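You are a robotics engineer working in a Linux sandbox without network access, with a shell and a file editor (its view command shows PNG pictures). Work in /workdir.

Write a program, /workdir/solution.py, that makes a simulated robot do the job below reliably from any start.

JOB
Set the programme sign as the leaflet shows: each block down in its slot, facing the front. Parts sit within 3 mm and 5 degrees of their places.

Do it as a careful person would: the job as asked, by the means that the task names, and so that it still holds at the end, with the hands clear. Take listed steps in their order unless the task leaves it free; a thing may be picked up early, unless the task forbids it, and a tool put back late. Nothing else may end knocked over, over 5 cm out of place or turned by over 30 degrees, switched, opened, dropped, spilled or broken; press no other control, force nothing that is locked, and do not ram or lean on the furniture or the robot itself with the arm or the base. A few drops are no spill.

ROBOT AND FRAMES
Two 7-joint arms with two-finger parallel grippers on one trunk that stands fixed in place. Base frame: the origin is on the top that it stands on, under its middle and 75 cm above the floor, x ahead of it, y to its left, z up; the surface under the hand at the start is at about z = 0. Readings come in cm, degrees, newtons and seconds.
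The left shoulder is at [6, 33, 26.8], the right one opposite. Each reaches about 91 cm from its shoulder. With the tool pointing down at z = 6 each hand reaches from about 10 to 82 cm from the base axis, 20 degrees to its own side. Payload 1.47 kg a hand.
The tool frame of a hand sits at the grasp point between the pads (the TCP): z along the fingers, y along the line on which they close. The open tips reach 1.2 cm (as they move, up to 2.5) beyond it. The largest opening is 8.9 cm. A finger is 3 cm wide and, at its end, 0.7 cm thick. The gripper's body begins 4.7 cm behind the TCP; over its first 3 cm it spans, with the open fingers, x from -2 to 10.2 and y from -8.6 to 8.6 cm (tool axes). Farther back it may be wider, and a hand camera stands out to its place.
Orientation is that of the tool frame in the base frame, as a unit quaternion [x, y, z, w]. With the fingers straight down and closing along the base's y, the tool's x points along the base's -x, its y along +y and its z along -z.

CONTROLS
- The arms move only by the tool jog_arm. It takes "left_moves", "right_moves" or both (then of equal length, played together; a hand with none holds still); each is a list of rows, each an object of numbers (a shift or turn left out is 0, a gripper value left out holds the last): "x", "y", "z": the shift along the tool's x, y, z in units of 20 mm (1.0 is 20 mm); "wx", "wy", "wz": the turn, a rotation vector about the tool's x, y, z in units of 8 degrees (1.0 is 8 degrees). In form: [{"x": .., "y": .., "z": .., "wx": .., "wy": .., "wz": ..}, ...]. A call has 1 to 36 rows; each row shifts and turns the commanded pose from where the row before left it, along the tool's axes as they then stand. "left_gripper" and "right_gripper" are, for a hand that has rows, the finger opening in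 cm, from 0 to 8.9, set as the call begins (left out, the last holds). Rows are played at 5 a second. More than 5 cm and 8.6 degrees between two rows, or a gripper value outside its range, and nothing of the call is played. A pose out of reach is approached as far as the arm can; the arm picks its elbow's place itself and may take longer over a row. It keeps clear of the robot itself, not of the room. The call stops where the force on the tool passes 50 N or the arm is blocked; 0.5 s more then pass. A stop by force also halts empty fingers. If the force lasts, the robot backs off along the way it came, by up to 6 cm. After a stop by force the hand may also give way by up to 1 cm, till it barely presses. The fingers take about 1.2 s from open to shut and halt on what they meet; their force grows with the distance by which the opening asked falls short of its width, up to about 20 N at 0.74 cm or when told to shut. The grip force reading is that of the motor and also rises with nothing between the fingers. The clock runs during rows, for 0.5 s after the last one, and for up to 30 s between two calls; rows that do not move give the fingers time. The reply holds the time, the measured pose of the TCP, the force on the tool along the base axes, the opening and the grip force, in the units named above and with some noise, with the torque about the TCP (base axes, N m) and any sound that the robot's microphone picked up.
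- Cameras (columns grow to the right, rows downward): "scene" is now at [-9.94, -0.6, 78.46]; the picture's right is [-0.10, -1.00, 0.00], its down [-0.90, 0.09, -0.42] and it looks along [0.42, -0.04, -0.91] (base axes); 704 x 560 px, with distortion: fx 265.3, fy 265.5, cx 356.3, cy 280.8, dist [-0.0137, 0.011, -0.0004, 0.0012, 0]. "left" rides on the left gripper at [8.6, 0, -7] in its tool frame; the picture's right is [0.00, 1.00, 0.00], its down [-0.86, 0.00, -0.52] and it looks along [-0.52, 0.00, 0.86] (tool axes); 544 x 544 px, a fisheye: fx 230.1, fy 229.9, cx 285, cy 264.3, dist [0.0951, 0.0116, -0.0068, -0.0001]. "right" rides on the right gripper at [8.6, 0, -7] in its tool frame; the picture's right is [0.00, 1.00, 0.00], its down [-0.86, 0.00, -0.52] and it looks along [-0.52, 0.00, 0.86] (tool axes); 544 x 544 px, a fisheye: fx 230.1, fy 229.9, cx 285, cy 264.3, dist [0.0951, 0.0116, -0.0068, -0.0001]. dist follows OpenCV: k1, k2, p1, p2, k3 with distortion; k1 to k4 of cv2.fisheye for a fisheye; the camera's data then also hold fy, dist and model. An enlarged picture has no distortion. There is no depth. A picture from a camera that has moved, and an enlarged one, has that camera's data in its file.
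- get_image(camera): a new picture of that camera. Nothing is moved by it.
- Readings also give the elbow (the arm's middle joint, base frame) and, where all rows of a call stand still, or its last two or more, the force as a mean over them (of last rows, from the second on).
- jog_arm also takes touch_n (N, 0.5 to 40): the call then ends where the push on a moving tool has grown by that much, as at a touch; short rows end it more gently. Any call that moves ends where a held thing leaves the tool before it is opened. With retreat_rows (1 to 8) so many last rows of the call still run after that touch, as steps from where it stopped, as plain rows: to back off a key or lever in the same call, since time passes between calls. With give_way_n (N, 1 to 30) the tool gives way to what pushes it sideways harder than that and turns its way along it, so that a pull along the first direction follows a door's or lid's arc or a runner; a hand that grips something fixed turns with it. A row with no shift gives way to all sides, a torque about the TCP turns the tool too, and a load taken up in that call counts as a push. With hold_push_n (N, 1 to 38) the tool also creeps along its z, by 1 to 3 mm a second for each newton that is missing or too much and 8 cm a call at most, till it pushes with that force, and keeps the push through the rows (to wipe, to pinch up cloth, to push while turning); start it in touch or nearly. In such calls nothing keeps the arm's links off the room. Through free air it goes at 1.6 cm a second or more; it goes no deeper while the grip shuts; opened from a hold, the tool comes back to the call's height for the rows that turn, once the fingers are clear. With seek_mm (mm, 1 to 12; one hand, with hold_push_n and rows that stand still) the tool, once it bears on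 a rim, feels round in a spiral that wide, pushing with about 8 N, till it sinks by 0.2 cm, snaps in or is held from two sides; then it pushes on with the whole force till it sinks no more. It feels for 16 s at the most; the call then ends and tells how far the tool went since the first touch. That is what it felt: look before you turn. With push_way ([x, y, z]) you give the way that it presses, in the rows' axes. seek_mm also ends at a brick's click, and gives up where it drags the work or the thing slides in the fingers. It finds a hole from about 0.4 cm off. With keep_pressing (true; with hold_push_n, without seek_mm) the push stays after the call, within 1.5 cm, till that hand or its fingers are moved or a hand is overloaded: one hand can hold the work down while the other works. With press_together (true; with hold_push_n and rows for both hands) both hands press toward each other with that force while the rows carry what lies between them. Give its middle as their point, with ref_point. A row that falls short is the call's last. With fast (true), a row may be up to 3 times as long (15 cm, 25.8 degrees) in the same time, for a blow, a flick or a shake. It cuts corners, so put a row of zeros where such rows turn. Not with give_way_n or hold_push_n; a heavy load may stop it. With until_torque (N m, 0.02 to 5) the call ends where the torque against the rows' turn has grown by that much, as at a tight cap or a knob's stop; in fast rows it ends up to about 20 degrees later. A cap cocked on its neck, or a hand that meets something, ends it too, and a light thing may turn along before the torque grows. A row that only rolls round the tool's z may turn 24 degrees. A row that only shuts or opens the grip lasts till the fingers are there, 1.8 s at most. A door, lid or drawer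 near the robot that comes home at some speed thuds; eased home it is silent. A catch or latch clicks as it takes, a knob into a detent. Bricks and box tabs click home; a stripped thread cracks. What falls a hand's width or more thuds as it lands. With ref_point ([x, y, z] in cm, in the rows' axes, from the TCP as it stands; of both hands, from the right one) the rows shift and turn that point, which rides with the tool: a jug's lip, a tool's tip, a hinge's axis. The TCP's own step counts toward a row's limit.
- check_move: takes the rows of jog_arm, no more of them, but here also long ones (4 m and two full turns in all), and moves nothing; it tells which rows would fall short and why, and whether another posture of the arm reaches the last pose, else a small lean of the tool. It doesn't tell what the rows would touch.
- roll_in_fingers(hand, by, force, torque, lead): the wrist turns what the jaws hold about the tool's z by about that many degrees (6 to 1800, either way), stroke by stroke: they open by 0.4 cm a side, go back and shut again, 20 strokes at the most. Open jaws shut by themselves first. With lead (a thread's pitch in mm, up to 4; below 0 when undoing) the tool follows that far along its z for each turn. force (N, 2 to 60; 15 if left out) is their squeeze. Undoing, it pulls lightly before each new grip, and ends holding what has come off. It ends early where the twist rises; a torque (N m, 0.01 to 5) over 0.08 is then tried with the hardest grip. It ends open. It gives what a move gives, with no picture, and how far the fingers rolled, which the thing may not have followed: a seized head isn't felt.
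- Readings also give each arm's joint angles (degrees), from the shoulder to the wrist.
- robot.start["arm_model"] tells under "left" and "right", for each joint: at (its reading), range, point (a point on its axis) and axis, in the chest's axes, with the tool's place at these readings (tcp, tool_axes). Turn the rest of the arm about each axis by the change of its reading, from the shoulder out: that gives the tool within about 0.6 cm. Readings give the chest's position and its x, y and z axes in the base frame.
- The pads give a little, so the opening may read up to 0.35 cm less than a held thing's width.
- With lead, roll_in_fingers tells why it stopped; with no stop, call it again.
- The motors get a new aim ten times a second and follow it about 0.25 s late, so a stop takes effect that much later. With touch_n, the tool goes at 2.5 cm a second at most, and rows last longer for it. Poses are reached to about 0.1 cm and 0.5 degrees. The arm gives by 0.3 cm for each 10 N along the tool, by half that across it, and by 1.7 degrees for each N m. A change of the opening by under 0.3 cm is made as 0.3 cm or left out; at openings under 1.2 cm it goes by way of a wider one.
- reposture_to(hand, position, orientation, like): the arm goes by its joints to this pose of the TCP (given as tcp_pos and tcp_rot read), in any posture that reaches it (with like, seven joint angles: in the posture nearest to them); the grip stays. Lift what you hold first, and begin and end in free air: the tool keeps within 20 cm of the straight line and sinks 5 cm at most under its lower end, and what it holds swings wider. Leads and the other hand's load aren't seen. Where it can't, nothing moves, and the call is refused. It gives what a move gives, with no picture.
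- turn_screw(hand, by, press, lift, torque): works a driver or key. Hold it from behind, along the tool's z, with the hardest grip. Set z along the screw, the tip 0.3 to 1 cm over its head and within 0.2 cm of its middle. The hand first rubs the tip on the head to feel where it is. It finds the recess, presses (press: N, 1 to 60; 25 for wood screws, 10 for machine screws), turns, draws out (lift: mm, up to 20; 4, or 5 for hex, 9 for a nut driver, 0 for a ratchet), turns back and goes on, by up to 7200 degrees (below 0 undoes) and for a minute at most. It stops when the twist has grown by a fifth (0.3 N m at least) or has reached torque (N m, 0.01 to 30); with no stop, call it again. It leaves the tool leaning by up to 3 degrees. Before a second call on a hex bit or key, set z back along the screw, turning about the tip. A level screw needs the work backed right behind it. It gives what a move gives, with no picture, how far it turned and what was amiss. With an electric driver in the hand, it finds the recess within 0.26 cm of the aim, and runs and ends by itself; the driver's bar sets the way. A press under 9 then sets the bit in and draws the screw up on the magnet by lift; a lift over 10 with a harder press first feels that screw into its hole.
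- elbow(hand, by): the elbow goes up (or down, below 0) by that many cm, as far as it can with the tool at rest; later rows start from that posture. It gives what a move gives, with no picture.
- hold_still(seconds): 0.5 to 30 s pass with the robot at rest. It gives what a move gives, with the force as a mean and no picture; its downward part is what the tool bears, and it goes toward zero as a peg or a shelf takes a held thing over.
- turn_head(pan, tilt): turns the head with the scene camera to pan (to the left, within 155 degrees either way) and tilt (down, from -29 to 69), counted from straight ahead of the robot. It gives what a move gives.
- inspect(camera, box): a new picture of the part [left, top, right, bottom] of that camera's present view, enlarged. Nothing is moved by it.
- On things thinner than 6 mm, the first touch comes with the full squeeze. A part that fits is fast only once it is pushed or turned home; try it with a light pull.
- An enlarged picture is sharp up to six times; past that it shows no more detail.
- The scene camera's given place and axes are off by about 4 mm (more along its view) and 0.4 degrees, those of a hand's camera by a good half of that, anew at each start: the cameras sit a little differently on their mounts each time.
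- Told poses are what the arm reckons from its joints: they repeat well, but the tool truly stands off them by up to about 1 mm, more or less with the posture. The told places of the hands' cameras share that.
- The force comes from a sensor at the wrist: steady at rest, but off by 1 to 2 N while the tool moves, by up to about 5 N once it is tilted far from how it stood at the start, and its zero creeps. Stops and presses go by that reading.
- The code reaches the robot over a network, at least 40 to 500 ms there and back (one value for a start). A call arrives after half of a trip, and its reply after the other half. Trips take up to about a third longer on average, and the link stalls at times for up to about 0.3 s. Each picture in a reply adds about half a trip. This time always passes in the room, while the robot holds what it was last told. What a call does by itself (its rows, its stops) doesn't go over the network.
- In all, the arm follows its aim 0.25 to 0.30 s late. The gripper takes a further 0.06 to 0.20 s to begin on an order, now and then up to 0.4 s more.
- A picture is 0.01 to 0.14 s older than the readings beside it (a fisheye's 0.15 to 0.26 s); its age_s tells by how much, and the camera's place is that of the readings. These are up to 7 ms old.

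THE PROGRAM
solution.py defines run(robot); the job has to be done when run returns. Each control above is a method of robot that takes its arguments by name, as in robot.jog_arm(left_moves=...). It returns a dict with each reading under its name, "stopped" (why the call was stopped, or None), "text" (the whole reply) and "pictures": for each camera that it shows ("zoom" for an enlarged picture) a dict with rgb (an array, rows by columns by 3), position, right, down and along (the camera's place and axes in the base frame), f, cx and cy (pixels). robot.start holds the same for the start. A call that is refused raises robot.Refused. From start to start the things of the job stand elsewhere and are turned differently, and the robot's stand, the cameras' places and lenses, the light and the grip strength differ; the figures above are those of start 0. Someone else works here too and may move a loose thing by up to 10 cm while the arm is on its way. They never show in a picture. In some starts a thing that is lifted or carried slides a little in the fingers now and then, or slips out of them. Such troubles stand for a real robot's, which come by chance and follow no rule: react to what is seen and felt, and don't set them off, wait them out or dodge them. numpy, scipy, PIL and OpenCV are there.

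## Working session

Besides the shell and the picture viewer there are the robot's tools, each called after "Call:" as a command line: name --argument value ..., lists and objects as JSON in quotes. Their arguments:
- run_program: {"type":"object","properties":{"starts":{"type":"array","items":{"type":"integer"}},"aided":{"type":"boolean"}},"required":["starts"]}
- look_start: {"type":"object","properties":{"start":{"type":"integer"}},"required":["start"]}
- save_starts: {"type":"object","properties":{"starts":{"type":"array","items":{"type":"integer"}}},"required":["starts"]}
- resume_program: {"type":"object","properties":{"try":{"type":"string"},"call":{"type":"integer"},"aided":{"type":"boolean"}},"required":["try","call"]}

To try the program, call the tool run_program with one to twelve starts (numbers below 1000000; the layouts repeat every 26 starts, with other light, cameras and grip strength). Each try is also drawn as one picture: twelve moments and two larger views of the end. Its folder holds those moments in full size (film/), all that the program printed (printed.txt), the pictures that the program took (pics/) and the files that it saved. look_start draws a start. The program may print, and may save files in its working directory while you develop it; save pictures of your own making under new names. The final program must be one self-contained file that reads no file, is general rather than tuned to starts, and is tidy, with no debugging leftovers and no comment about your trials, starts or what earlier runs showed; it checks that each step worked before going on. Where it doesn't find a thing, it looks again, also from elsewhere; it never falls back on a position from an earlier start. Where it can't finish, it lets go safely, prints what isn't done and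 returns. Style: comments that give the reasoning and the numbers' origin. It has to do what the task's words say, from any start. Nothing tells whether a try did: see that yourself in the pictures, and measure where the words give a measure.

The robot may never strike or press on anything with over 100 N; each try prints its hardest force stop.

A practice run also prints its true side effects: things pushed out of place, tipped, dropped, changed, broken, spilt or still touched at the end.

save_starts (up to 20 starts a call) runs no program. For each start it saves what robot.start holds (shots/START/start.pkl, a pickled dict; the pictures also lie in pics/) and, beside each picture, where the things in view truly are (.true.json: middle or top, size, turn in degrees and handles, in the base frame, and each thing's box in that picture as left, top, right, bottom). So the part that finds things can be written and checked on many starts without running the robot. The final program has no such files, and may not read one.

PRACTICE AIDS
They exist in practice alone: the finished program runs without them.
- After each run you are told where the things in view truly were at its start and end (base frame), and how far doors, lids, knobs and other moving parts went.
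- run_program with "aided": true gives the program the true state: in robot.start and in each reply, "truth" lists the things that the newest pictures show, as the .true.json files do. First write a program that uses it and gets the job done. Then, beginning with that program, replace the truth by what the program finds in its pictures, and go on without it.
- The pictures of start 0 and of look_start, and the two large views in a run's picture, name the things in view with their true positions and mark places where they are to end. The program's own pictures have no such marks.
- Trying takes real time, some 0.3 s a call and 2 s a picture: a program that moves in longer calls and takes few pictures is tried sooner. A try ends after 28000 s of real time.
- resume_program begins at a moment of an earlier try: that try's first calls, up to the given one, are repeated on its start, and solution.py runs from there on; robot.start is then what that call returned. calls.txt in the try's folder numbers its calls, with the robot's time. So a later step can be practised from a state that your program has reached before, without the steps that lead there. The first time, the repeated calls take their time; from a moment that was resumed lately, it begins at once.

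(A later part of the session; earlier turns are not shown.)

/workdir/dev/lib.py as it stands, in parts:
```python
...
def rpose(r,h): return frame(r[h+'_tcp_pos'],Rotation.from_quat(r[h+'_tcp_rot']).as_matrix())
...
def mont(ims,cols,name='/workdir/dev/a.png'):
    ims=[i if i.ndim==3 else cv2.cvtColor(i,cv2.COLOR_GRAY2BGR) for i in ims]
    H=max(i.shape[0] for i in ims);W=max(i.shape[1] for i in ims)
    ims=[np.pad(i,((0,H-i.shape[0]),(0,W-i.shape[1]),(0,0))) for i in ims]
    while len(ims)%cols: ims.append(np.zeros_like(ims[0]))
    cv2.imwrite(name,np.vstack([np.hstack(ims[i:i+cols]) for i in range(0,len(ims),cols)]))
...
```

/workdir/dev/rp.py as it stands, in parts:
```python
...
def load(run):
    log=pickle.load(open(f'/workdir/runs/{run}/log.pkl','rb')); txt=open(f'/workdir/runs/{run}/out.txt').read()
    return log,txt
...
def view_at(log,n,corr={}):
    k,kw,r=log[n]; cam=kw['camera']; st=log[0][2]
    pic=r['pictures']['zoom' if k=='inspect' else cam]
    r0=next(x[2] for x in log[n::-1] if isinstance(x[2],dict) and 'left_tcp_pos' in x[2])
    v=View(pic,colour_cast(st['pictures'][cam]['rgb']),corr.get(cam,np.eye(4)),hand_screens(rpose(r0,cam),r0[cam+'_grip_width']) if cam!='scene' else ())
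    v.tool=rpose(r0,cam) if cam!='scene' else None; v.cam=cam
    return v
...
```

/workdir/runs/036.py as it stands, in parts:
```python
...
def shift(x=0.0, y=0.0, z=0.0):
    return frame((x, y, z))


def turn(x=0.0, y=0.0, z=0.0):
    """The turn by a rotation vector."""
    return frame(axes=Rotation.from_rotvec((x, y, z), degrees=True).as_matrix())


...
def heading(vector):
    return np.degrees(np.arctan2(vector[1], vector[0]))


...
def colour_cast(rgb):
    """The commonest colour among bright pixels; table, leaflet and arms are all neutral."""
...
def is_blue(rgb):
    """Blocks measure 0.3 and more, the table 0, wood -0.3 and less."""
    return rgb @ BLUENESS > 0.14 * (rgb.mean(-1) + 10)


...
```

View /workdir/runs/036_start4115/film.png

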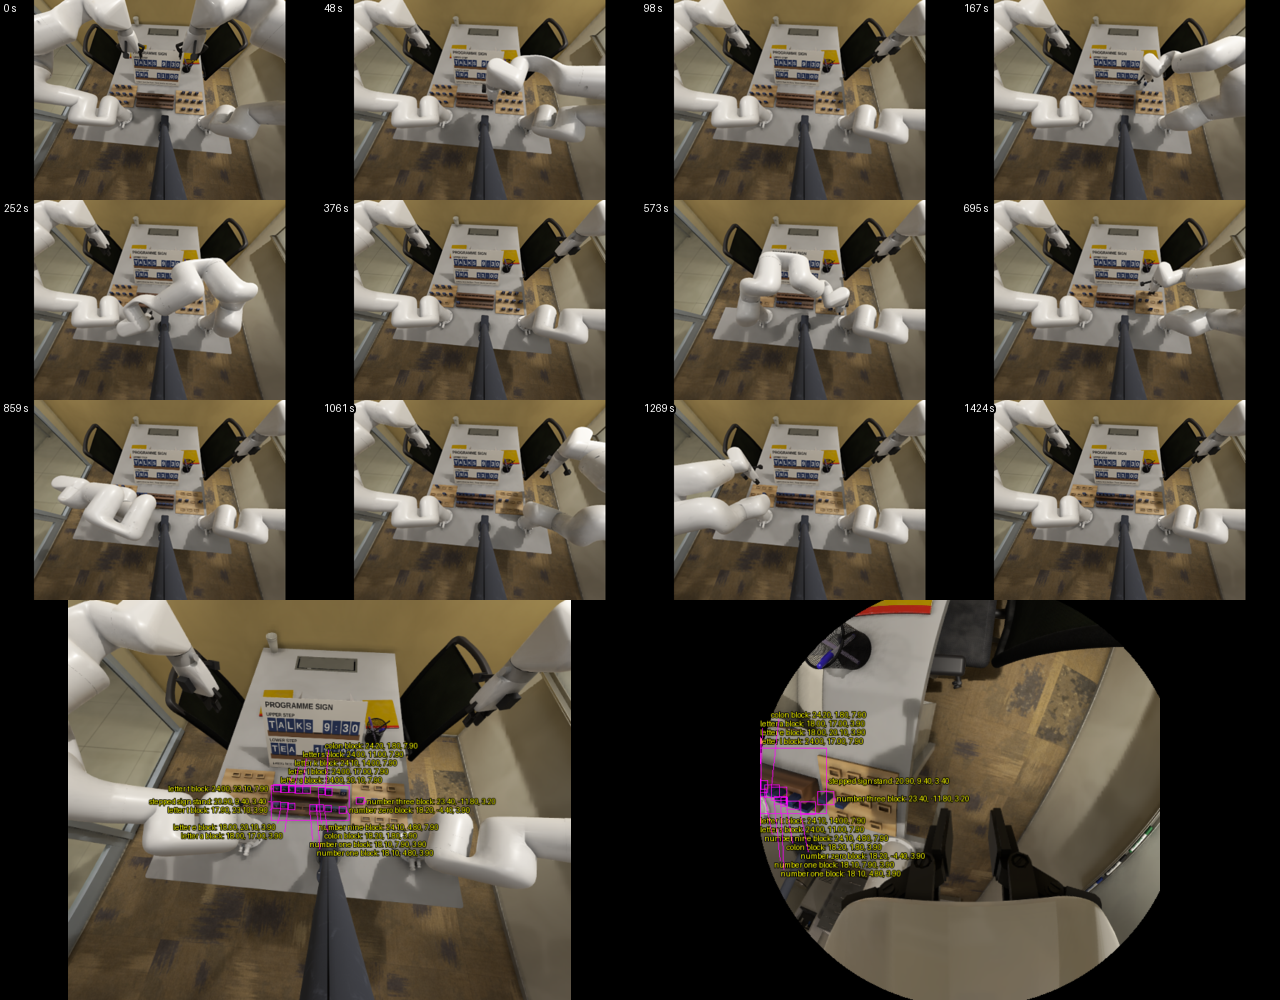

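```bash
cd /workdir; grep "survey ->" runs/036_start4115/out.txt | cut -c1-200; cat dev/rp.py; cat dev/replay.py; cat dev/shim.py | head -120
```

```text
#53 t78 survey -> [20.91  9.47  0.  ] [-89.6   0.    0. ] filled 0 spots 1019: : T _@[18.22 39.51  3.2 ] [53.5  0.   0. ]P q0.63 L 0 S T E ? 1 : 9 0 0 1 A
#53 t78 survey -> [20.91  9.47  0.  ] [-89.6   0.    0. ] filled 0 spots 1019: : T _@[18.22 39.51  3.2 ] [53.5  0.   0. ]P q0.63 L 0 S T E ? 1 : 9 0 0 1 A
#113 t193 survey -> [20.91  9.47  0.  ] [-89.6   0.    0. ] filled 0 spots 888: : L 0 S T E ? 1 : 9 0 0 1 A _@[ 38.53 -10.12   2.3 ] [82.2  0.4  0. ]F q0.49 A
#158 t259 survey -> [20.91  9.47  0.  ] [-89.6   0.    0. ] filled 0 spots 916: : L 0 S T E ? _@[18.27 14.65  3.5 ] [146.3  89.8  68.9]F q0.95 1 : 9 0 0 1 A A ?
#233 t376 survey -> [20.93  9.47  0.  ] [-89.5   0.    0. ] filled 1 spots 930: : L 0 S T ? E 1 : 9 0 0 1 A A ?
#277 t438 survey -> [20.94  9.5   0.  ] [-89.5   0.    0. ] filled 2 spots 909: : L 0 S T ? A@[16.7  14.23  3.41] [-86.4  -0.1  -0.2]F q1.00 1 : 9 0 0 1 A ?
#383 t587 survey -> [20.92  9.47  0.  ] [-89.5   0.    0. ] filled 5 spots 920: : L 0 S T ? 9 0 0 A ? :
#766 t1145 survey -> [20.86  9.39  0.  ] [-89.6   0.    0. ] filled 16 spots 938: ?
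#864 t1285 survey -> [20.86  9.39  0.  ] [-89.6   0.    0. ] filled 16 spots 923: ?
#961 t1422 survey -> [20.86  9.39  0.  ] [-89.6   0.    0. ] filled 16 spots 912: ? ? 3
from lib import *
import re
def load(run):
    log=pickle.load(open(f'/workdir/runs/{run}/log.pkl','rb')); txt=open(f'/workdir/runs/{run}/out.txt').read()
    return log,txt
class Fake:
    def __init__(s,log): s.start=log[0][2]
def view_at(log,n,corr={}):
    k,kw,r=log[n]; cam=kw['camera']; st=log[0][2]
    pic=r['pictures']['zoom' if k=='inspect' else cam]
    r0=next(x[2] for x in log[n::-1] if isinstance(x[2],dict) and 'left_tcp_pos' in x[2])
    v=View(pic,colour_cast(st['pictures'][cam]['rgb']),corr.get(cam,np.eye(4)),hand_screens(rpose(r0,cam),r0[cam+'_grip_width']) if cam!='scene' else ())
    v.tool=rpose(r0,cam) if cam!='scene' else None; v.cam=cam
    return v
def corrs(txt):
    c={}
    for h,a,b in re.findall(r'calibrate -> (\w+) \[(.*?)\] \[(.*?)\]',txt):
        c[h]=frame(np.array(a.split(),float),Rotation.from_euler('ZYX',np.array(b.split(),float),degrees=True).as_matrix())
    return c
def pics(log,a=0,b=None): return [n for n in range(a,b or len(log)) if log[n][0] in('get_image','inspect')]
def job_at(run,n):
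    log,txt=load(run); r=Fake(log); r.Refused=KeyError; j=Job(r); d=pickle.load(open(f'/workdir/runs/{run}/state{n}.pkl','rb'))
    for a,x in zip(j.arms,d.pop('arms')): vars(a).update(x)
    B=d.pop('blocks'); vars(j).update(d); j.blocks=[]
    for x in B: b=Block(np.eye(4),0,0); vars(b).update(x); j.blocks.append(b)
    return j,log
# python3 replay.py RUN N [N..]: replays a logged try with the program it ran with; saves the job's state at these calls
import sys,pickle,os,numpy as np
run=sys.argv[1]; stops=sorted(map(int,sys.argv[2:])); log=pickle.load(open(f'/workdir/runs/{run}/log.pkl','rb'))
os.makedirs('/tmp/rp'+run,exist_ok=True); os.chdir('/tmp/rp'+run)
G={}; exec(compile(open('/workdir/runs/%s.py'%run[:3]).read(),'sol','exec'),G)
class Done(BaseException): pass
class R:
    class Refused(Exception): pass
    start=log[0][2]; n=0
    def __getattr__(s,k):
        def f(**kw):
            if s.n==stops[0]:
                j=G['_J'][0]; d={a:b for a,b in vars(j).items() if a not in('robot','arms','blocks','failed')}
                d['blocks']=[vars(b) for b in j.blocks]; d['arms']=[{a:b for a,b in vars(x).items() if a not in('robot','camera')} for x in j.arms]
                pickle.dump(d,open(f'/workdir/runs/{run}/state{stops.pop(0)}.pkl','wb'))
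                if not stops: os._exit(0)
            s.n+=1; assert log[s.n][0]==k,(s.n,k,log[s.n][0])
            if isinstance(log[s.n][2],str): raise s.Refused(log[s.n][2])
            return log[s.n][2]
        return f
G['run'](R())

# ======================================================== development shim
import warnings; warnings.simplefilter('ignore')
import pickle as _pk, time as _tm, traceback as _tb
np.set_printoptions(precision=2, suppress=True, linewidth=200)
_NAMES = {(0, c): ch for c, ch in enumerate('TEA  11:00') if ch != ' '}
_NAMES.update({(1, c): ch for c, ch in enumerate('TALKS 9:30') if ch != ' '})
_out = open('out.txt', 'w', buffering=1)
def _say(*a): print(*a, file=_out)
def _nm(b): return ''.join(sorted({_NAMES.get(s, '#') for s in b.slots})) or ('?' if b.marked else '_')
def _ps(T): return '%s %s' % (T[:3, 3], Rotation.from_matrix(T[:3, :3]).as_euler('ZYX', degrees=True).round(1))
def _bs(b): return '%s@%s%s q%.2f' % (_nm(b), _ps(b.pose), 'P' if b.pocketed else 'F', b.quality)
class _Robot:
    def __init__(s, r): s.r = r; s.start = r.start; s.Refused = r.Refused; s.n = 0; s.log = [('start', {}, r.start)]; s.truth = r.start.get('truth'); s.t = 0
    def __getattr__(s, k):
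        def f(**kw):
            s.n += 1
            try: r = getattr(s.r, k)(**kw)
            except s.r.Refused as e:
                _say('   #%d REFUSED' % s.n, k, e); s.log.append((k, kw, str(e))); raise
            s.log.append((k, kw, r)); s.t = r.get('t', s.t)
            if r.get('truth'): s.truth = r['truth']
            opts = {a: b for a, b in kw.items() if 'moves' not in a}
            if k == 'elbow': _say('   #%d ELBOW' % s.n, r[kw['hand'] + '_elbow'], r[kw['hand'] + '_tcp_pos'])
            if k == 'check_move' and 'every row' not in r['text']: _say('   #%d chk' % s.n, r['text'].replace(' (1 is at the shoulder)', '').replace('another posture of the arm reaches the last pose', 'AP').replace(' hand would fall short', '')[:160])
            if k == 'jog_arm' and (r['stopped'] or 'hold_push_n' in kw):
                h = 'left' if 'left_moves' in kw else 'right'
                _say('   #%d jog' % s.n, 'SEEK' if 'seek_mm' in kw else 'PRESS' if 'hold_push_n' in kw else '', 'TOUCH' if 'as was asked' in str(r['stopped']) else 'SANK' if 'it sank' in str(r['stopped']) else str(r['stopped'])[:150], r[h + '_tcp_pos'], r[h + '_wrist_force'], r[h + '_grip_width'], {a[:30]: b for a, b in r.items() if a not in s.start and 'allow' not in a and 'mean' not in a and 'stopped' not in a})
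            elif k == 'jog_arm':
                ex = {a: b for a, b in r.items() if a not in s.start and 'allow' not in a and 'mean' not in a and 'so far' not in a}
                if ex: _say('   #%d extra' % s.n, ex)
            return r
        return f
def _wrap(cls, name, before=None, after=None):
    f = getattr(cls, name)
    def g(s, *a, **k):
        if before: _say('#%d t%.0f' % (s.robot.n, s.robot.t), name, before(s, *a, **k))
        r = f(s, *a, **k)
        if after: _say('#%d t%.0f' % (s.robot.n, s.robot.t), name, '->', after(s, r, *a, **k))
        return r
    setattr(cls, name, g)
def _truth(s, p):
    T = [t for t in (s.robot.truth or []) if 'block' in t['name']]
    if not T: return ''
    t = min(T, key=lambda t: norm(np.array(t['centre']) - p))
    return '| true %s %s yaw %s tilt %s' % (t['name'], t['centre'], t['yaw'], t['tilt']) if norm(np.array(t['centre']) - p) < 3 else ''
_wrap(Job, 'survey', after=lambda s, r: '%s filled %d spots %d: ' % (_ps(s.stand), len(s.filled), len(s.spots)) + ' '.join(_nm(b) if b.pocketed and b.quality > .7 else _bs(b) for b in s.blocks))
_wrap(Job, 'calibrate', after=lambda s, r, arm: '%s %s stand %s' % (arm.name, _ps(arm.correction), _ps(s.stand)))
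_wrap(Job, 'examine', before=lambda s, b: _bs(b), after=lambda s, r, b: _bs(b) + (' ' if b in s.blocks else ' REMOVED ') + _truth(s, b.pose[:3, 3]))
_wrap(Job, 'view_from', after=lambda s, r, p, az, b=None: '%s az %.0f %s' % (p, az, r and (r.name, _ps(r.tool))))
_wrap(Job, 'plan', after=lambda s, r, b, sl: '%s %s %s' % (sl, _bs(b), r and (r[0].arm.name, 'w%.1f' % width_in(r[0].grip), _ps(r[0].grip @ DOWN), 'SLOT' if r[1] is None else _ps(r[1]), 'tilt %.0f' % np.degrees(np.arccos(min(1, -(b.pose @ r[0].grip)[2, 2]))))))
_wrap(Job, 'pick', after=lambda s, r, b, arm, g, w: '%s w%.2f %s' % (_bs(b), arm.opening, _truth(s, b.pose[:3, 3])))
_bih = block_in_hand; _J = []
def block_in_hand(view, tool, h):
    r = _bih(view, tool, h); s = _J[0]
    _say('#%d t%.0f find_held d %s %s' % (s.robot.n, s.robot.t, r[:3, 3] - h[:3, 3], turn_of(r @ inv(h))), _truth(s, (tool @ h)[:3, 3]), 'est', (tool @ r)[:3, 3])
    return r
_ji = Job.__init__
def _init(s, r): _ji(s, r); _J.append(s)
Job.__init__ = _init
_fits = []; _fe = fit_edges
def fit_edges(*a, **k):
    r = _fe(*a, **k); _fits.append(r); return r
_wrap(Job, 'check_seated', after=lambda s, r, arm, sl: '%s q%.2f' % (_ps(inv(s.stand @ slot_pose(sl)) @ _fits[-1][0]), _fits[-1][1]))
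_wrap(Job, 'set_down', after=lambda s, r, *a: _ps(r))
_wrap(Job, 'shove', after=lambda s, r, b: '%s %s' % (r, _bs(b)))
_wrap(Arm, 'feel', after=lambda s, r, t: 'err %s' % (inv(t) @ s.tool)[:3, 3])
_fs = fit_stand
def fit_stand(*a, **k):
    r = _fs(*a, **k); _say('   stand', _ps(r[0]), 'q%.2f' % r[1]); return r
_S = Surprise.__init__
def _si(s, *a): _say('!!! SURPRISE', *a); _S(s, *a)
Surprise.__init__ = _si
_run = run
def run(robot):
    r = _Robot(robot); t0 = _tm.time()
    try: _run(r)
    except Exception: _say(_tb.format_exc()); print(_tb.format_exc()[-600:])
    finally:
        _say('calls', r.n, 'real %.0f' % (_tm.time() - t0), 'truth', [(t['name'], t['centre'], t['yaw'], t['tilt']) for t in r.truth or []][:1])
        _pk.dump(r.log, open('log.pkl', 'wb'))
```

```bash
cd /workdir/dev; export OMP_NUM_THREADS=1; cat lib.py | head -40; cat > t1.py <<'E'
from rp import *
log,txt=load('036_start4115')
print([(n,log[n][0],log[n][1]) for n in list(range(45,55))+list(range(758,768)) if log[n][0] in('get_image','inspect')])
E
python3 t1.py
```

```text
import sys,glob,pickle,time
src=''.join(open(f).read() for f in sorted(glob.glob('/workdir/src/[a-y]_*.py')))
exec(compile(src,'solution','exec'))
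np.set_printoptions(precision=2,suppress=True,linewidth=170)
def tpose(t): return shift(*t['centre'])@turn(z=t['yaw'])
def rpose(r,h): return frame(r[h+'_tcp_pos'],Rotation.from_quat(r[h+'_tcp_rot']).as_matrix())
def load11(s):
    log=pickle.load(open(f'/workdir/runs/011_start{s}/log.pkl','rb'))
    st=log[0][1]; cast={k:colour_cast(p['rgb']) for k,p in st['pictures'].items()}
    out=[]; r0=st; cam='scene'
    for t,r in log[1:]:
        if 'left_tcp_pos' in r: r0=r
        for k,p in r['pictures'].items():
            if k!='zoom': cam=k
            sc=hand_screens(rpose(r0,cam),r0[cam+"_grip_width"]) if cam!='scene' else ()
            v=View(p,cast[cam],screens=sc); v.cam=cam; v.zoom=k=='zoom'; v.r=r0; v.cast=cast[cam]
            out.append(v)
    truth=[r['truth'] for t,r in log if r.get('truth')][0]
    return out,truth
def draw(view,boxes,im=None,col=(0,255,0),k=1):
    if im is None: im=cv2.resize(np.clip(view.rgb[:,:,::-1]*1.3,0,255).astype(np.uint8),None,fx=k,fy=k,interpolation=cv2.INTER_CUBIC)
    for b in boxes:
        c=b.corners()
        for i in range(8):
            for j in (1,2,4):
                if not i&j:
                    P=c[i]+np.linspace(0,1,9)[:,None]*(c[i|j]-c[i]); u,v,ok=view.pixels(P)
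                    if ok.sum()>1: cv2.polylines(im,[np.int32(((np.c_[u,v][ok]+.5)*k-.5)*16)],False,col,1,cv2.LINE_AA,4)
    return im
def mont(ims,cols,name='/workdir/dev/a.png'):
    ims=[i if i.ndim==3 else cv2.cvtColor(i,cv2.COLOR_GRAY2BGR) for i in ims]
    H=max(i.shape[0] for i in ims);W=max(i.shape[1] for i in ims)
    ims=[np.pad(i,((0,H-i.shape[0]),(0,W-i.shape[1]),(0,0))) for i in ims]
    while len(ims)%cols: ims.append(np.zeros_like(ims[0]))
    cv2.imwrite(name,np.vstack([np.hstack(ims[i:i+cols]) for i in range(0,len(ims),cols)]))
S11=(3,7,15,16,18,23,35,46)
NAMES={(0,c):ch for c,ch in enumerate('TEA  11:00') if ch!=' '}; NAMES.update({(1,c):ch for c,ch in enumerate('TALKS 9:30') if ch!=' '})
def nm(b): return ''.join(sorted({NAMES[s] for s in b.slots})) or ('?' if b.marked else '_')
[(47, 'get_image', {'camera': 'right'}), (50, 'get_image', {'camera': 'scene'}), (51, 'inspect', {'camera': 'scene', 'box': [259, 221, 407, 338]}), (52, 'inspect', {'camera': 'scene', 'box': [181, 214, 298, 307]}), (53, 'inspect', {'camera': 'scene', 'box': [387, 234, 504, 327]}), (761, 'inspect', {'camera': 'left', 'box': [231, 209, 333, 311]}), (764, 'get_image', {'camera': 'scene'}), (765, 'inspect', {'camera': 'scene', 'box': [259, 221, 407, 339]}), (766, 'inspect', {'camera': 'scene', 'box': [191, 213, 309, 307]})]
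```

```bash
cd /workdir/dev; export OMP_NUM_THREADS=1; cat > t1.py <<'E'
from rp import *
log,txt=load('036_start4115')
ims=[]
for n in (50,764):
    v=view_at(log,n)
    crop=v.rgb[215:335,360:510]
    ims.append(cv2.resize(np.clip(crop[:,:,::-1]*1.5,0,255).astype(np.uint8),None,fx=4,fy=4,interpolation=cv2.INTER_NEAREST))
    ims.append(cv2.resize(np.uint8(is_blue(crop)*255),None,fx=4,fy=4,interpolation=cv2.INTER_NEAREST))
v=view_at(log,53); print(v.rgb.shape, colour_cast(log[0][2]['pictures']['scene']['rgb']))
ims.append(np.clip(v.rgb[:,:,::-1]*1.5,0,255).astype(np.uint8)[:480,:600]); ims.append(np.uint8(is_blue(v.rgb)*255)[:480,:600])
mont(ims,2)
E
python3 t1.py
```

```text
(563, 704, 3) [1.   1.01 0.99]
```

View /workdir/dev/a.png

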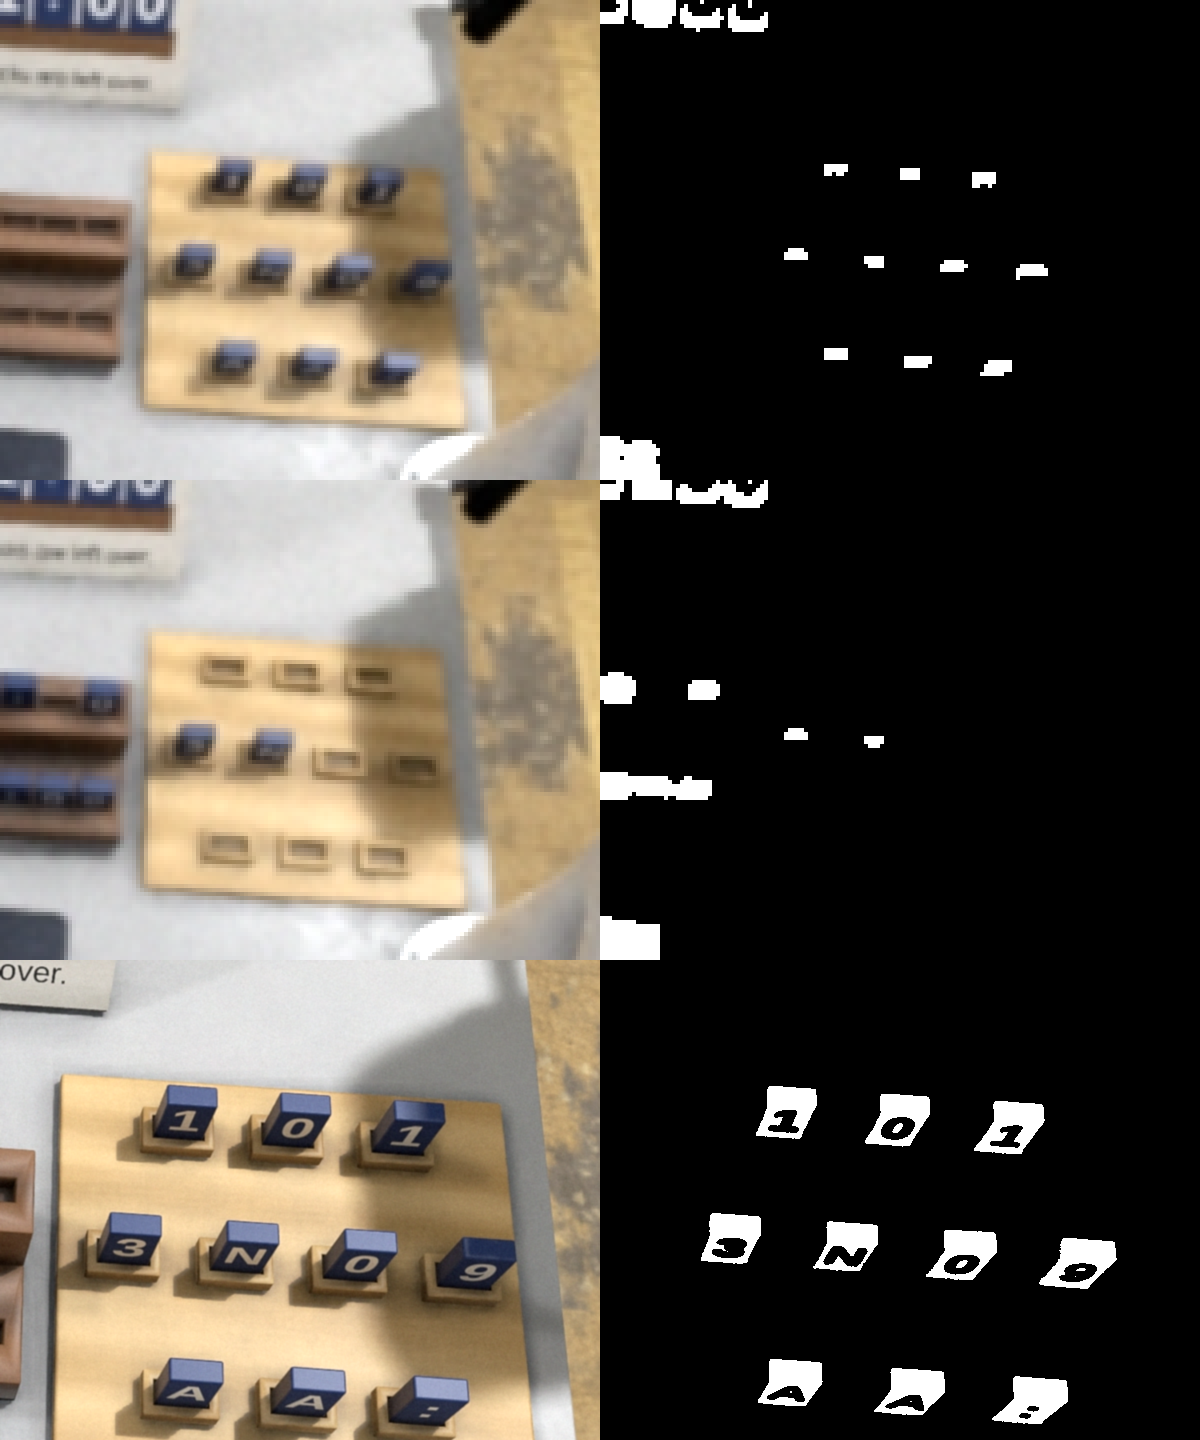

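```bash
cd /workdir; export OMP_NUM_THREADS=1; python3 dev/brief.py 036_start4118; grep -n "did not get through" -B14 -A8 runs/036_start4118/out.txt | cut -c1-260
```

```text
106 DROP | 127 ex _ side(26.3,-14.3,1.3)76 q.56 | 127 NOPLAN _ | 127 shove False | 
162 DROP | 185 ex _ FD(19.6,-3.3,3.4)-33 q.97 | 196 ex _ side(26.3,-14.2,1.3)76 q.59 | 206 _ rw2.6>up(9.5,16.5,2.3)-170 | 239 ex 1 DOWN(9.5,16.5,2.4)10 q1 | 239 NOPLAN _ | 239 shove False | 243 1 lw1.2>side(10.0,15.0,1.3)-3 | 259 1 lw1.2>up(10.5,12.5,2.3)162 | 276 1 rw1.2>SLOT | 
282 DROP | 304 ex _ side(26.3,-14.3,1.3)76 q.56 | 317 ex 1 side(18.0,7.0,1.4)21 q.95 | 317 NOPLAN _ | 317 shove False | 321 1 lw1.2>side(37.0,-16.0,1.3)-69 | 340 1 rw1.2>up(11.0,16.5,2.3)-87 | 359 1 lw1.2>SLOT | 
412 DROP | 434 ex : FU(24.4,-1.8,3.4)-130 q.98 | 445 ex _ side(26.4,-14.2,1.3)76 q.62 | 445 NOPLAN : | 449 _ rw1.2>up(12.5,15.0,2.3)-97 | 461 NOPLAN : | 467 _ lw1.2>up(36.0,-16.5,2.3)94 | 483 : rw4.6>FU(18.5,8.0,0.6)54 | 508 ex 1 up(12.5,15.0,2.3)-96 q1 | 522 ex A up(36.0,-16.6,2.3)92 q.77 | 522 NOPLAN _ | 530 shove True | 547 ex _ side(27.4,-12.4,1.3)76 q.62 REMOVED | 552 : lw2.6>up(16.0,3.5,2.3)-33 | 569 A rw1.2>SLOT | 592 1 rw1.2>SLOT | 617 : lw1.2>SLOT | 679 !the right hand did not get through (s | 703 ex _ FD(13.1,-5.4,7.4)14 q1 | 716 ex 0 up(11.5,13.0,2.4)-107 q1 | 723 _ rw2.6>up(37.0,-12.0,2.3)110 | 748 ex A DOWN(37.0,-12.1,2.3)-74 q.93 | 752 A rw1.2>side(37.0,-13.5,1.3)88 | 769 A rw1.2>SLOT | 793 0 rw1.2>up(33.5,-11.5,2.3)137 | 809 0 rw1.2>up(35.5,-7.0,2.3)133 | 825 0 rw1.2>up(26.5,-13.0,2.3)-73 | 847 0 lw1.2>SLOT | 850 !the left hand did not get through (it | 868 ex 0 up(26.4,-12.9,2.3)-74 q.85 | 881 0 rw1.2>up(10.5,13.5,2.3)114 | 897 0 rw1.2>up(36.5,-7.5,2.3)98 | 913 0 rw1.2>SLOT
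247-#647 t1286 feel -> err [0.03 0.02 0.02]
248-#649 t1290 pick -> 0@[ 27.94 -38.05   3.2 ] [-88.5   0.1   0. ]P q0.93 w1.20 
249-   stand [24.13 -5.59 -0.31] [-123.3    0.3    0. ] q0.08
250-   stand [20.62 -0.94 -0.02] [-139.6    0.    -0.1] q0.88
251-   stand [20.6  -0.9   0.01] [-139.6    0.1   -0.3] q0.94
252-#658 t1304 find_held d [0. 0. 0.] [0. 0. 0.]  est [ 9.26 -4.1  18.08]
253-#661 t1314 feel -> err [ 0.03  0.01 -0.12]
254-   #663 jog  TOUCH [10.72, -5.75, 6.09] [-0.7, -0.4, 1.7] 1.2 {}
255-#663 t1318 feel -> err [-0.02  0.03 -0.29]
256-#667 t1323 check_seated -> [ 0.03  0.14 -0.07] [0.2 0.1 1.3] q1.00
257-#671 t1328 plan -> (0, 9) 0@[ 35.29 -34.98   3.2 ] [-89.6   0.   -0. ]P q1.00 ('right', 'w1.2', '[-0.   0.   2.2] [180.   0.   0.]', 'SLOT', 'tilt 0')
258-#675 t1336 feel -> err [-0.03  0.04  0.01]
259-#677 t1340 pick -> 0@[ 35.4  -34.97   3.2 ] [-88.3   0.1  -0.1]P q1.00 w1.20 | true number zero block [35.5, -35.0, 3.2] yaw -89.0 tilt 1
260-   #679 jog  stopped in row 23 (right hand): the force on the tool passed its limit at 50 N (the readings are from after the stop); the commanded pose is now the m [12.79, -8.55, 12.62] [-0.5, -0.7, 0.2] 1.2 {'stops so far': '1, the hardest at 50 N'}
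261:!!! SURPRISE the right hand did not get through (stopped in row 23 (right hand): the force on the tool passed its limit at 50 N (the readings are from after the stop); the commanded pose is now the measured one)
262-   #683 jog  TOUCH [11.52, 13.01, 4.47] [-0.4, -1.0, 1.2] 1.2 {'stops so far': '1, the hardest at 50 N'}
263-#683 t1356 feel -> err [ 0.04  0.02 -0.97]
264-#685 t1360 set_down -> [11.5 13.   2.3] [-106.2    0.     0. ]
265-   stand [18.95  0.3  -0.13] [-146.9    0.3    0.1] q0.91
266-#692 t1367 survey -> [18.95  0.3   0.  ] [-146.9    0.     0. ] filled 7 spots 1658: L K 0 ? T S ? _@[13.09 -5.31  7.42] [106.3   0.   90. ]F q0.64 0@[11.39 12.94  2.3 ] [-105.8   -0.1    0.1]F q0.59 : 3 9 ?
267-#692 t1367 examine _@[13.09 -5.31  7.42] [106.3   0.   90. ]F q0.64
268-#695 t1377 view_from -> [13.09 -5.31  7.42] az 106 ('right', '[16.16  1.83 18.52] [ 141.1   -0.4 -179.7]')
269-#701 t1388 view_from -> [13.03 -5.44  7.42] az 286 ('right', '[19.43 -9.75 18.43] [-108.7    0.1 -179.9]')
--
310-#815 t1621 pick -> 0@[ 33.41 -11.57   2.3 ] [136.9   0.1   0. ]F q1.00 w1.20 | true number zero block [33.4, -11.6, 2.3] yaw 137.0 tilt 0
311-   #819 jog  TOUCH [35.45, -7.0, 4.48] [0.0, -0.1, 1.3] 1.2 {'stops so far': '1, the hardest at 50 N'}
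312-#819 t1631 feel -> err [-0.    0.04 -0.99]
313-#821 t1635 set_down -> [35.5 -7.   2.3] [133.   0.   0.]
314-#825 t1640 plan -> (0, 9) 0@[35.5 -7.   2.3] [133.   0.   0.]F q1.00 ('right', 'w1.2', '[0.  0.  2.2] [-180.    0.    0.]', '[ 26.5 -13.    2.3] [-72.8   0.    0. ]', 'tilt 0')
315-#829 t1648 feel -> err [-0.01 -0.03 -0.03]
316-#831 t1652 pick -> 0@[35.39 -7.07  2.3 ] [133.1   0.1   0. ]F q1.00 w1.20 | true number zero block [35.4, -7.1, 2.3] yaw 133.0 tilt 0
317-   #835 jog  TOUCH [26.51, -12.96, 4.53] [-0.3, -0.6, 2.0] 1.2 {'stops so far': '1, the hardest at 50 N'}
318-#835 t1665 feel -> err [ 0.03  0.02 -0.99]
319-#837 t1669 set_down -> [ 26.5 -13.    2.3] [-72.8   0.    0. ]
320-   #841 chk right: row 12, 13, 14, 15, 16 (row 12: joint 4 at its end; short by 2.6 cm and 35.0 degrees; AP)
321-   #843 chk right: row 12, 13 (row 12: joint 2, 4 at its end; short by 1.4 cm and 18.0 degrees; AP)
322-#847 t1684 plan -> (0, 9) 0@[ 26.5 -13.    2.3] [-72.8   0.    0. ]F q1.00 ('left', 'w1.2', '[-0.87 -0.    4.13] [  0. -45.   0.]', 'SLOT', 'tilt 45')
323-   #850 extra {'left hand out of reach, approached as far as the arm can': 'row 1 (row 1: joint 1 at its end (1 is at the shoulder); short by 2.0 cm and 0.0 degrees)'}
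324:!!! SURPRISE the left hand did not get through (it fell short)
325-   stand [18.82  0.3   0.08] [-147.     0.    -0.1] q0.89
326-#857 t1699 survey -> [18.87  0.28  0.  ] [-147.1    0.     0. ] filled 8 spots 1613: L K 0 ? T S ? 3 ? 0@[ 26.41 -12.87   2.3 ] [-71.5   0.    0.1]F q0.62 : 9
327-#857 t1699 examine 0@[ 26.41 -12.87   2.3 ] [-71.5   0.    0.1]F q0.62
328-#860 t1710 view_from -> [ 26.41 -12.87   2.3 ] az -162 ('right', '[ 22.32 -19.39  13.34] [163.6   0.  180. ]')
329-#866 t1720 view_from -> [ 26.77 -12.8    2.3 ] az 18 ('right', '[30.8  -6.31 13.42] [-16.4   0.  180. ]')
330-#868 t1720 examine -> 0@[ 26.45 -12.95   2.29] [-74.3   0.1   0.8]F q0.85 | true number zero block [26.5, -12.9, 2.3] yaw -73.0 tilt 0
331-   #872 chk right: row 12, 13, 14, 15, 16 (row 12: joint 4 at its end; short by 2.3 cm and 33.0 degrees; AP)
332-   #874 chk right: row 12, 13 (row 12: joint 2, 4 at its end; short by 1.4 cm and 18.0 degrees; AP)
```

View /workdir/runs/036_start4118/film.png

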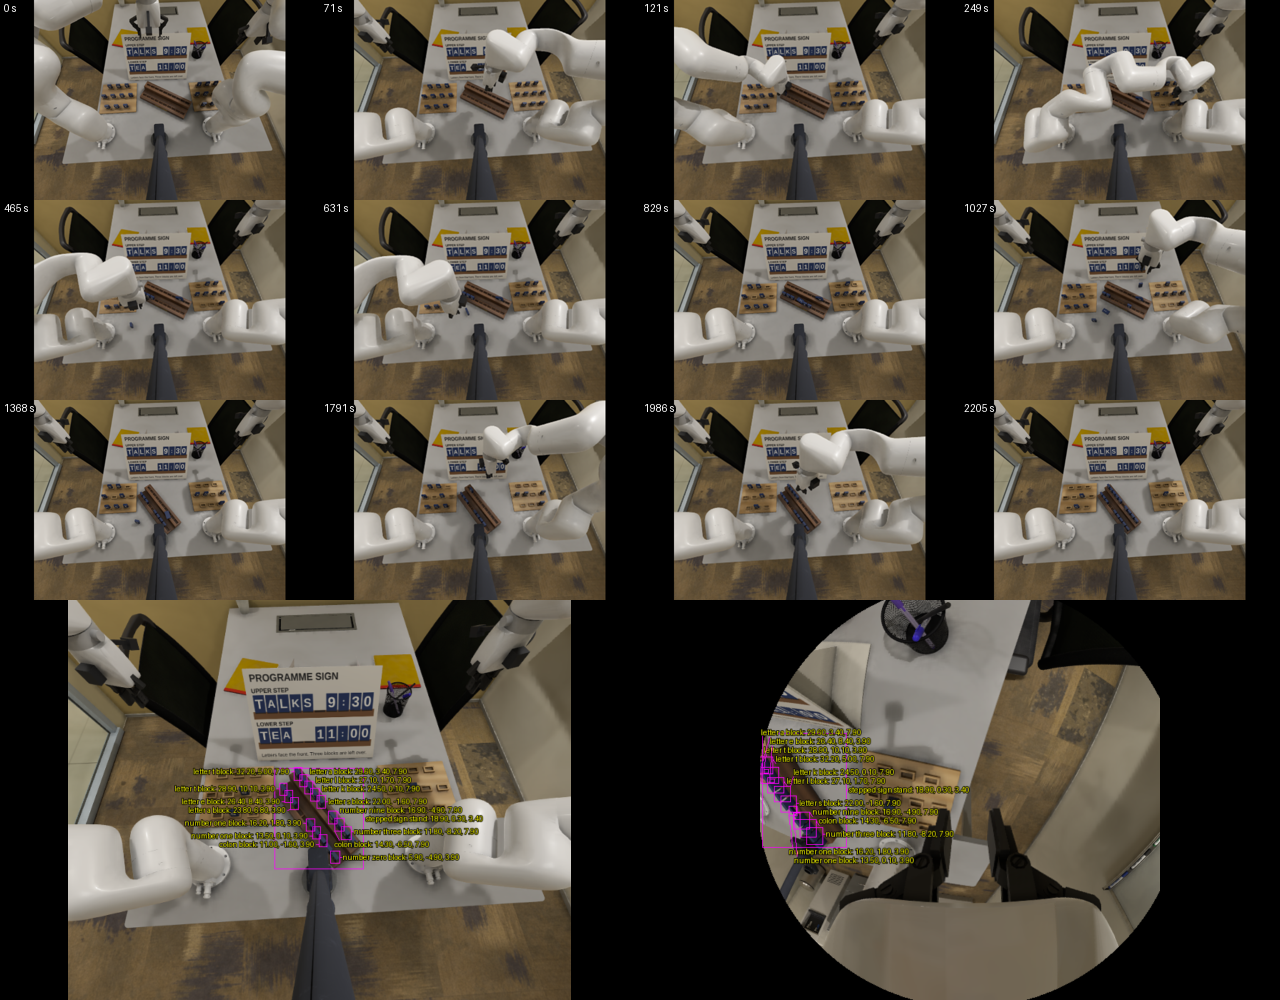

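```bash
cd /workdir/dev; export OMP_NUM_THREADS=1; cat > t1.py <<'E'
from rp import *
log,txt=load('036_start4118')
def play(T,rows):
    out=[]
    for r in rows:
        T=T@shift(*[2*r.get(k,0) for k in 'xyz'])@turn(*[8*r.get(k,0) for k in ('wx','wy','wz')]); out.append(T)
    return out
last=None
for n in range(636,683):
    k,kw,r=log[n]
    if isinstance(r,dict) and 'right_tcp_pos' in r:
        T=rpose(r,'right')
        print(n,k,{a:(len(b) if 'moves' in a else b) for a,b in kw.items() if a not in('orientation','like')},'t',r['t'],T[:3,3],'yaw %.0f'%heading(T[:3,0]),np.array(r['right_joint angles']),r['right_elbow'], r['stopped'] and 'STOP')
        if n in (651,679):
            for P in play(last,kw['right_moves']): print('      ',P[:3,3],'%.0f'%heading(P[:3,0]))
        last=T
    else: print(n,k, r['text'][:100] if k=='check_move' else '')
print(log[679][2]['text'])
E
python3 t1.py | cut -c1-220
```

```text
636 jog_arm {'left_moves': 3} t 1266.4 [ 46.21 -46.87  28.98] yaw 16 [ 70.4 -44.  -66.3 114.8 -39.6  87.3  -1.8] [4.2, -52.31, 49.39] None
637 jog_arm {'left_moves': 3, 'left_gripper': 2.8} t 1268.0 [ 46.21 -46.87  28.98] yaw 16 [ 70.4 -44.  -66.2 114.8 -39.6  87.3  -1.8] [4.2, -52.31, 49.39] None
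638 inspect 
639 jog_arm {'left_moves': 6} t 1271.0 [ 46.21 -46.86  28.98] yaw 16 [ 70.4 -44.  -66.3 114.8 -39.5  87.3  -1.8] [4.2, -52.31, 49.39] None
640 reposture_to {'hand': 'left', 'position': [46.18453946297097, 46.83664656442916, 29.0]} t 1274.5 [ 46.21 -46.86  28.98] yaw 16 [ 70.4 -44.  -66.3 114.8 -39.5  87.3  -1.8] [4.2, -52.31, 49.39] None
641 reposture_to {'hand': 'right', 'position': [29.393014712658804, -38.363474867409074, 24.0]} t 1277.7 [ 29.38 -38.38  23.96] yaw 90 [ -11.   -49.1   -1.6  154.    -1.2   75.1 -102.2] [-12.38, -29.6, 50.01] None
642 check_move every row is in reach
643 check_move every row is in reach
644 jog_arm {'right_moves': 6, 'right_gripper': 2.8} t 1280.7 [ 27.84 -37.98  11.06] yaw 90 [ -11.3  -44.    -2.   173.4   -1.7   50.5 -102.1] [-10.29, -29.91, 51.51] None
645 inspect 
646 jog_arm {'right_moves': 3, 'right_gripper': 2.8} t 1283.0 [ 27.94 -38.11   8.59] yaw 92 [ -11.1  -38.6   -2.7  175.5   -2.4   43.  -103.2] [-8.0, -30.49, 53.01] None
647 jog_arm {'right_moves': 8, 'touch_n': 4.0} t 1285.6 [ 27.96 -38.02   5.38] yaw 92 [ -10.9  -29.8   -3.   177.4   -2.7   32.3 -102.9] [-3.9, -31.42, 54.8] None
648 jog_arm {'right_moves': 3} t 1287.2 [ 27.97 -38.02   5.39] yaw 91 [ -10.9  -29.3   -2.8  177.    -2.6   32.7 -102.3] [-3.61, -31.4, 54.9] None
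649 jog_arm {'right_moves': 4, 'right_gripper': 0.0} t 1289.6 [ 27.97 -38.02   5.38] yaw 91 [ -10.9  -29.3   -2.8  177.    -2.6   32.7 -102.3] [-3.61, -31.4, 54.9] None
650 check_move every row is in reach
651 jog_arm {'right_moves': 26} t 1296.2 [ 14.99 -11.49  12.31] yaw 58 [ 26.9 -55.1  45.3 167.7  38.9  64.1 -20.6] [-15.19, -39.6, 46.59] None
       [ 27.97 -38.02   5.78] 91
       [ 27.97 -38.02   6.28] 91
       [ 27.97 -38.02   6.98] 91
       [ 27.97 -38.02   8.98] 91
       [ 27.97 -38.02  10.98] 91
       [ 27.97 -38.02  12.5 ] 91
       [ 28.42 -38.12  12.5 ] 91
       [ 28.73 -36.12  12.5 ] 89
       [ 29.04 -34.12  12.5 ] 87
       [ 28.99 -32.09  12.5 ] 85
       [ 28.94 -30.05  12.5 ] 83
       [ 28.53 -28.06  12.5 ] 81
       [ 28.12 -26.06  12.5 ] 79
       [ 27.37 -24.16  12.5 ] 77
       [ 26.62 -22.26  12.5 ] 75
       [ 25.54 -20.52  12.5 ] 73
       [ 24.47 -18.78  12.5 ] 71
       [ 23.1  -17.25  12.5 ] 69
       [ 21.73 -15.71  12.5 ] 66
       [ 20.11 -14.44  12.5 ] 64
       [ 18.49 -13.17  12.5 ] 62
       [ 16.67 -12.2   12.5 ] 60
       [ 14.85 -11.23  12.5 ] 58
       [ 14.85 -11.23  12.5 ] 58
       [ 14.85 -11.23  12.5 ] 58
       [ 14.85 -11.23  12.5 ] 58
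652 get_image 
653 jog_arm {'right_moves': 5} t 1298.8 [ 14.97 -11.42  22.35] yaw 58 [ 24.3 -60.9  32.7 155.3  28.2  82.3 -20.8] [-16.6, -40.09, 44.9] None
654 get_image 
655 check_move every row is in reach
656 jog_arm {'right_moves': 13} t 1303.9 [ 9.3  -4.08 20.27] yaw 40 [ 21.9 -57.4  49.6 149.1  41.1  79.6   5. ] [-16.72, -37.8, 45.4] None
657 get_image 
658 inspect 
659 check_move every row is in reach
660 jog_arm {'right_moves': 3} t 1307.2 [10.72 -5.67 20.29] yaw 40 [ 22.2 -58.5  47.  151.2  39.1  79.8   2.9] [-16.91, -38.2, 45.1] None
661 jog_arm {'right_moves': 27, 'touch_n': 4.0} t 1313.6 [10.74 -5.7   7.82] yaw 40 [ 19.5 -48.1  68.6 162.2  56.3  56.2  -0.9] [-15.0, -35.19, 47.8] None
662 jog_arm {'right_moves': 3} t 1315.2 [10.74 -5.65  7.7 ] yaw 40 [ 18.6 -47.3  68.8 161.7  55.9  56.4  -1.1] [-14.8, -34.82, 48.11] None
663 jog_arm {'right_moves': 5, 'touch_n': 4.0} t 1317.5 [10.72 -5.75  6.09] yaw 40 [ 20.6 -39.3  69.6 163.4  54.   47.1   1.5] [-11.81, -34.4, 50.58] STOP
664 jog_arm {'right_moves': 4, 'right_gripper': 2.2} t 1319.7 [10.72 -5.75  6.09] yaw 40 [ 20.6 -39.3  69.6 163.4  54.   47.1   1.6] [-11.81, -34.4, 50.58] None
665 jog_arm {'right_moves': 2} t 1321.1 [10.76 -5.71 10.07] yaw 40 [ 25.2 -46.5  59.9 161.8  48.3  57.1   3.5] [-13.49, -37.2, 48.9] None
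666 jog_arm {'right_moves': 3, 'right_gripper': 2.8} t 1322.7 [10.68 -5.78 12.07] yaw 40 [ 26.5 -49.4  55.9 160.5  45.5  61.7   4.3] [-14.08, -38.18, 48.1] None
667 inspect 
668 jog_arm {'right_moves': 4} t 1325.3 [10.83 -5.74 23.95] yaw 40 [ 25.  -55.9  40.6 146.8  33.3  83.    5.6] [-15.41, -39.2, 46.5] None
669 reposture_to {'hand': 'right', 'position': [35.29456127216319, -34.978400297376425, 24.0]} t 1328.4 [ 35.29 -35.02  23.98] yaw 90 [ -2.3 -36.1  -1.4 146.8  -0.8  69.2 -93.5] [-6.98, -32.61, 53.61] None
670 check_move every row is in reach
671 check_move every row is in reach
672 jog_arm {'right_moves': 6, 'right_gripper': 2.8} t 1331.4 [ 35.22 -34.95  11.  ] yaw 90 [ -1.6 -24.2  -2.4 161.6  -1.5  42.5 -93. ] [-1.19, -33.02, 55.69] None
673 inspect 
674 jog_arm {'right_moves': 3, 'right_gripper': 2.8} t 1333.8 [ 35.43 -34.98   8.63] yaw 91 [ -1.2 -19.4  -2.9 162.8  -1.6  36.6 -94. ] [1.19, -33.21, 56.19] None
675 jog_arm {'right_moves': 8, 'touch_n': 4.0} t 1336.3 [ 35.45 -35.     5.39] yaw 92 [ -0.9 -12.4  -3.3 164.   -1.5  28.4 -94.6] [4.8, -33.3, 56.49] None
676 jog_arm {'right_moves': 3} t 1337.9 [ 35.45 -35.     5.4 ] yaw 91 [ -1.  -12.4  -3.2 164.   -1.5  28.4 -94.2] [4.8, -33.3, 56.49] None
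677 jog_arm {'right_moves': 4, 'right_gripper': 0.0} t 1340.3 [ 35.46 -35.     5.4 ] yaw 91 [ -1.  -12.4  -3.3 164.   -1.5  28.4 -94.2] [4.8, -33.3, 56.49] None
678 check_move every row is in reach
679 jog_arm {'right_moves': 26} t 1346.3 [12.79 -8.55 12.62] yaw 45 [ 32.2 -48.5  45.9 164.1  36.5  60.5   0.9] [-12.5, -40.21, 49.01] STOP
       [ 35.46 -35.     5.8 ] 91
       [ 35.46 -35.     6.3 ] 91
       [ 35.46 -35.     7.  ] 91
       [ 35.46 -35.     9.  ] 91
       [ 35.46 -35.    11.  ] 91
       [ 35.46 -35.    12.5 ] 91
       [ 35.46 -35.    12.5 ] 91
       [ 35.12 -32.18  12.5 ] 88
       [ 34.78 -29.37  12.5 ] 85
       [ 33.92 -26.72  12.5 ] 82
       [ 33.06 -24.07  12.5 ] 79
       [ 31.73 -21.68  12.5 ] 76
       [ 30.39 -19.29  12.5 ] 72
       [ 28.65 -17.24  12.5 ] 69
       [ 26.91 -15.19  12.5 ] 66
       [ 24.85 -13.55  12.5 ] 63
       [ 22.78 -11.91  12.5 ] 60
       [ 20.48 -10.73  12.5 ] 56
       [18.18 -9.54 12.5 ] 53
       [15.74 -8.84 12.5 ] 50
       [13.3  -8.13 12.5 ] 47
       [10.82 -7.92 12.5 ] 44
       [ 8.34 -7.71 12.5 ] 40
       [ 8.34 -7.71 12.5 ] 40
       [ 8.34 -7.71 12.5 ] 40
       [ 8.34 -7.71 12.5 ] 40
680 check_move every row is in reach
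681 jog_arm {'right_moves': 13} t 1351.5 [11.55 12.99 12.53] yaw 73 [ 17.2  17.7  68.5 126.2 -22.4  49.4  26.2] [14.79, -25.2, 54.1] None
682 jog_arm {'right_moves': 4} t 1353.3 [11.48 12.96  7.03] yaw 74 [ 25.6  24.9  58.5 127.9 -31.6  43.1  31.8] [17.4, -22.59, 52.21] None
t: 1346.3
left_tcp_pos: [46.18, 46.83, 29.01]
left_tcp_rot: [0.991, -0.136, -0.001, 0.0]
left_wrist_force: [-0.3, 0.2, -0.1]
left_moment: [-0.04, -0.04, 0.01]
left_grip_width: 2.81
left_grasp_force: 0.1
left_joint angles: [70.2, -43.9, -66.1, 114.8, -39.3, 87.3, -1.7]
left_elbow: [4.19, 52.29, 49.4]
right_tcp_pos: [12.79, -8.55, 12.62]
right_tcp_rot: [0.923, 0.385, 0.004, 0.012]
right_wrist_force: [-0.5, -0.7, 0.2]
right_moment: [0.08, -0.09, -0.02]
right_grip_width: 1.2
right_grasp_force: 27.0
right_joint angles: [32.2, -48.5, 45.9, 164.1, 36.5, 60.5, 0.9]
right_elbow: [-12.5, -40.21, 49.01]
right joints allow a turn about the tool's z of: [200.0, -260.0]
chest position: [-0.0, 0.01, 26.79]
chest axes: [[1.0, 0.0, 0.0], [0.0, 1.0, 0.0], [0.0, 0.0, 1.0]]
head pan, tilt: [-3.3, 65.4]
stops so far: 1, the hardest at 50 N
stopped in row 23 (right hand): the force on the tool passed its limit at 50 N (the readings are from after the stop); the commanded pose is now the measured one
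```

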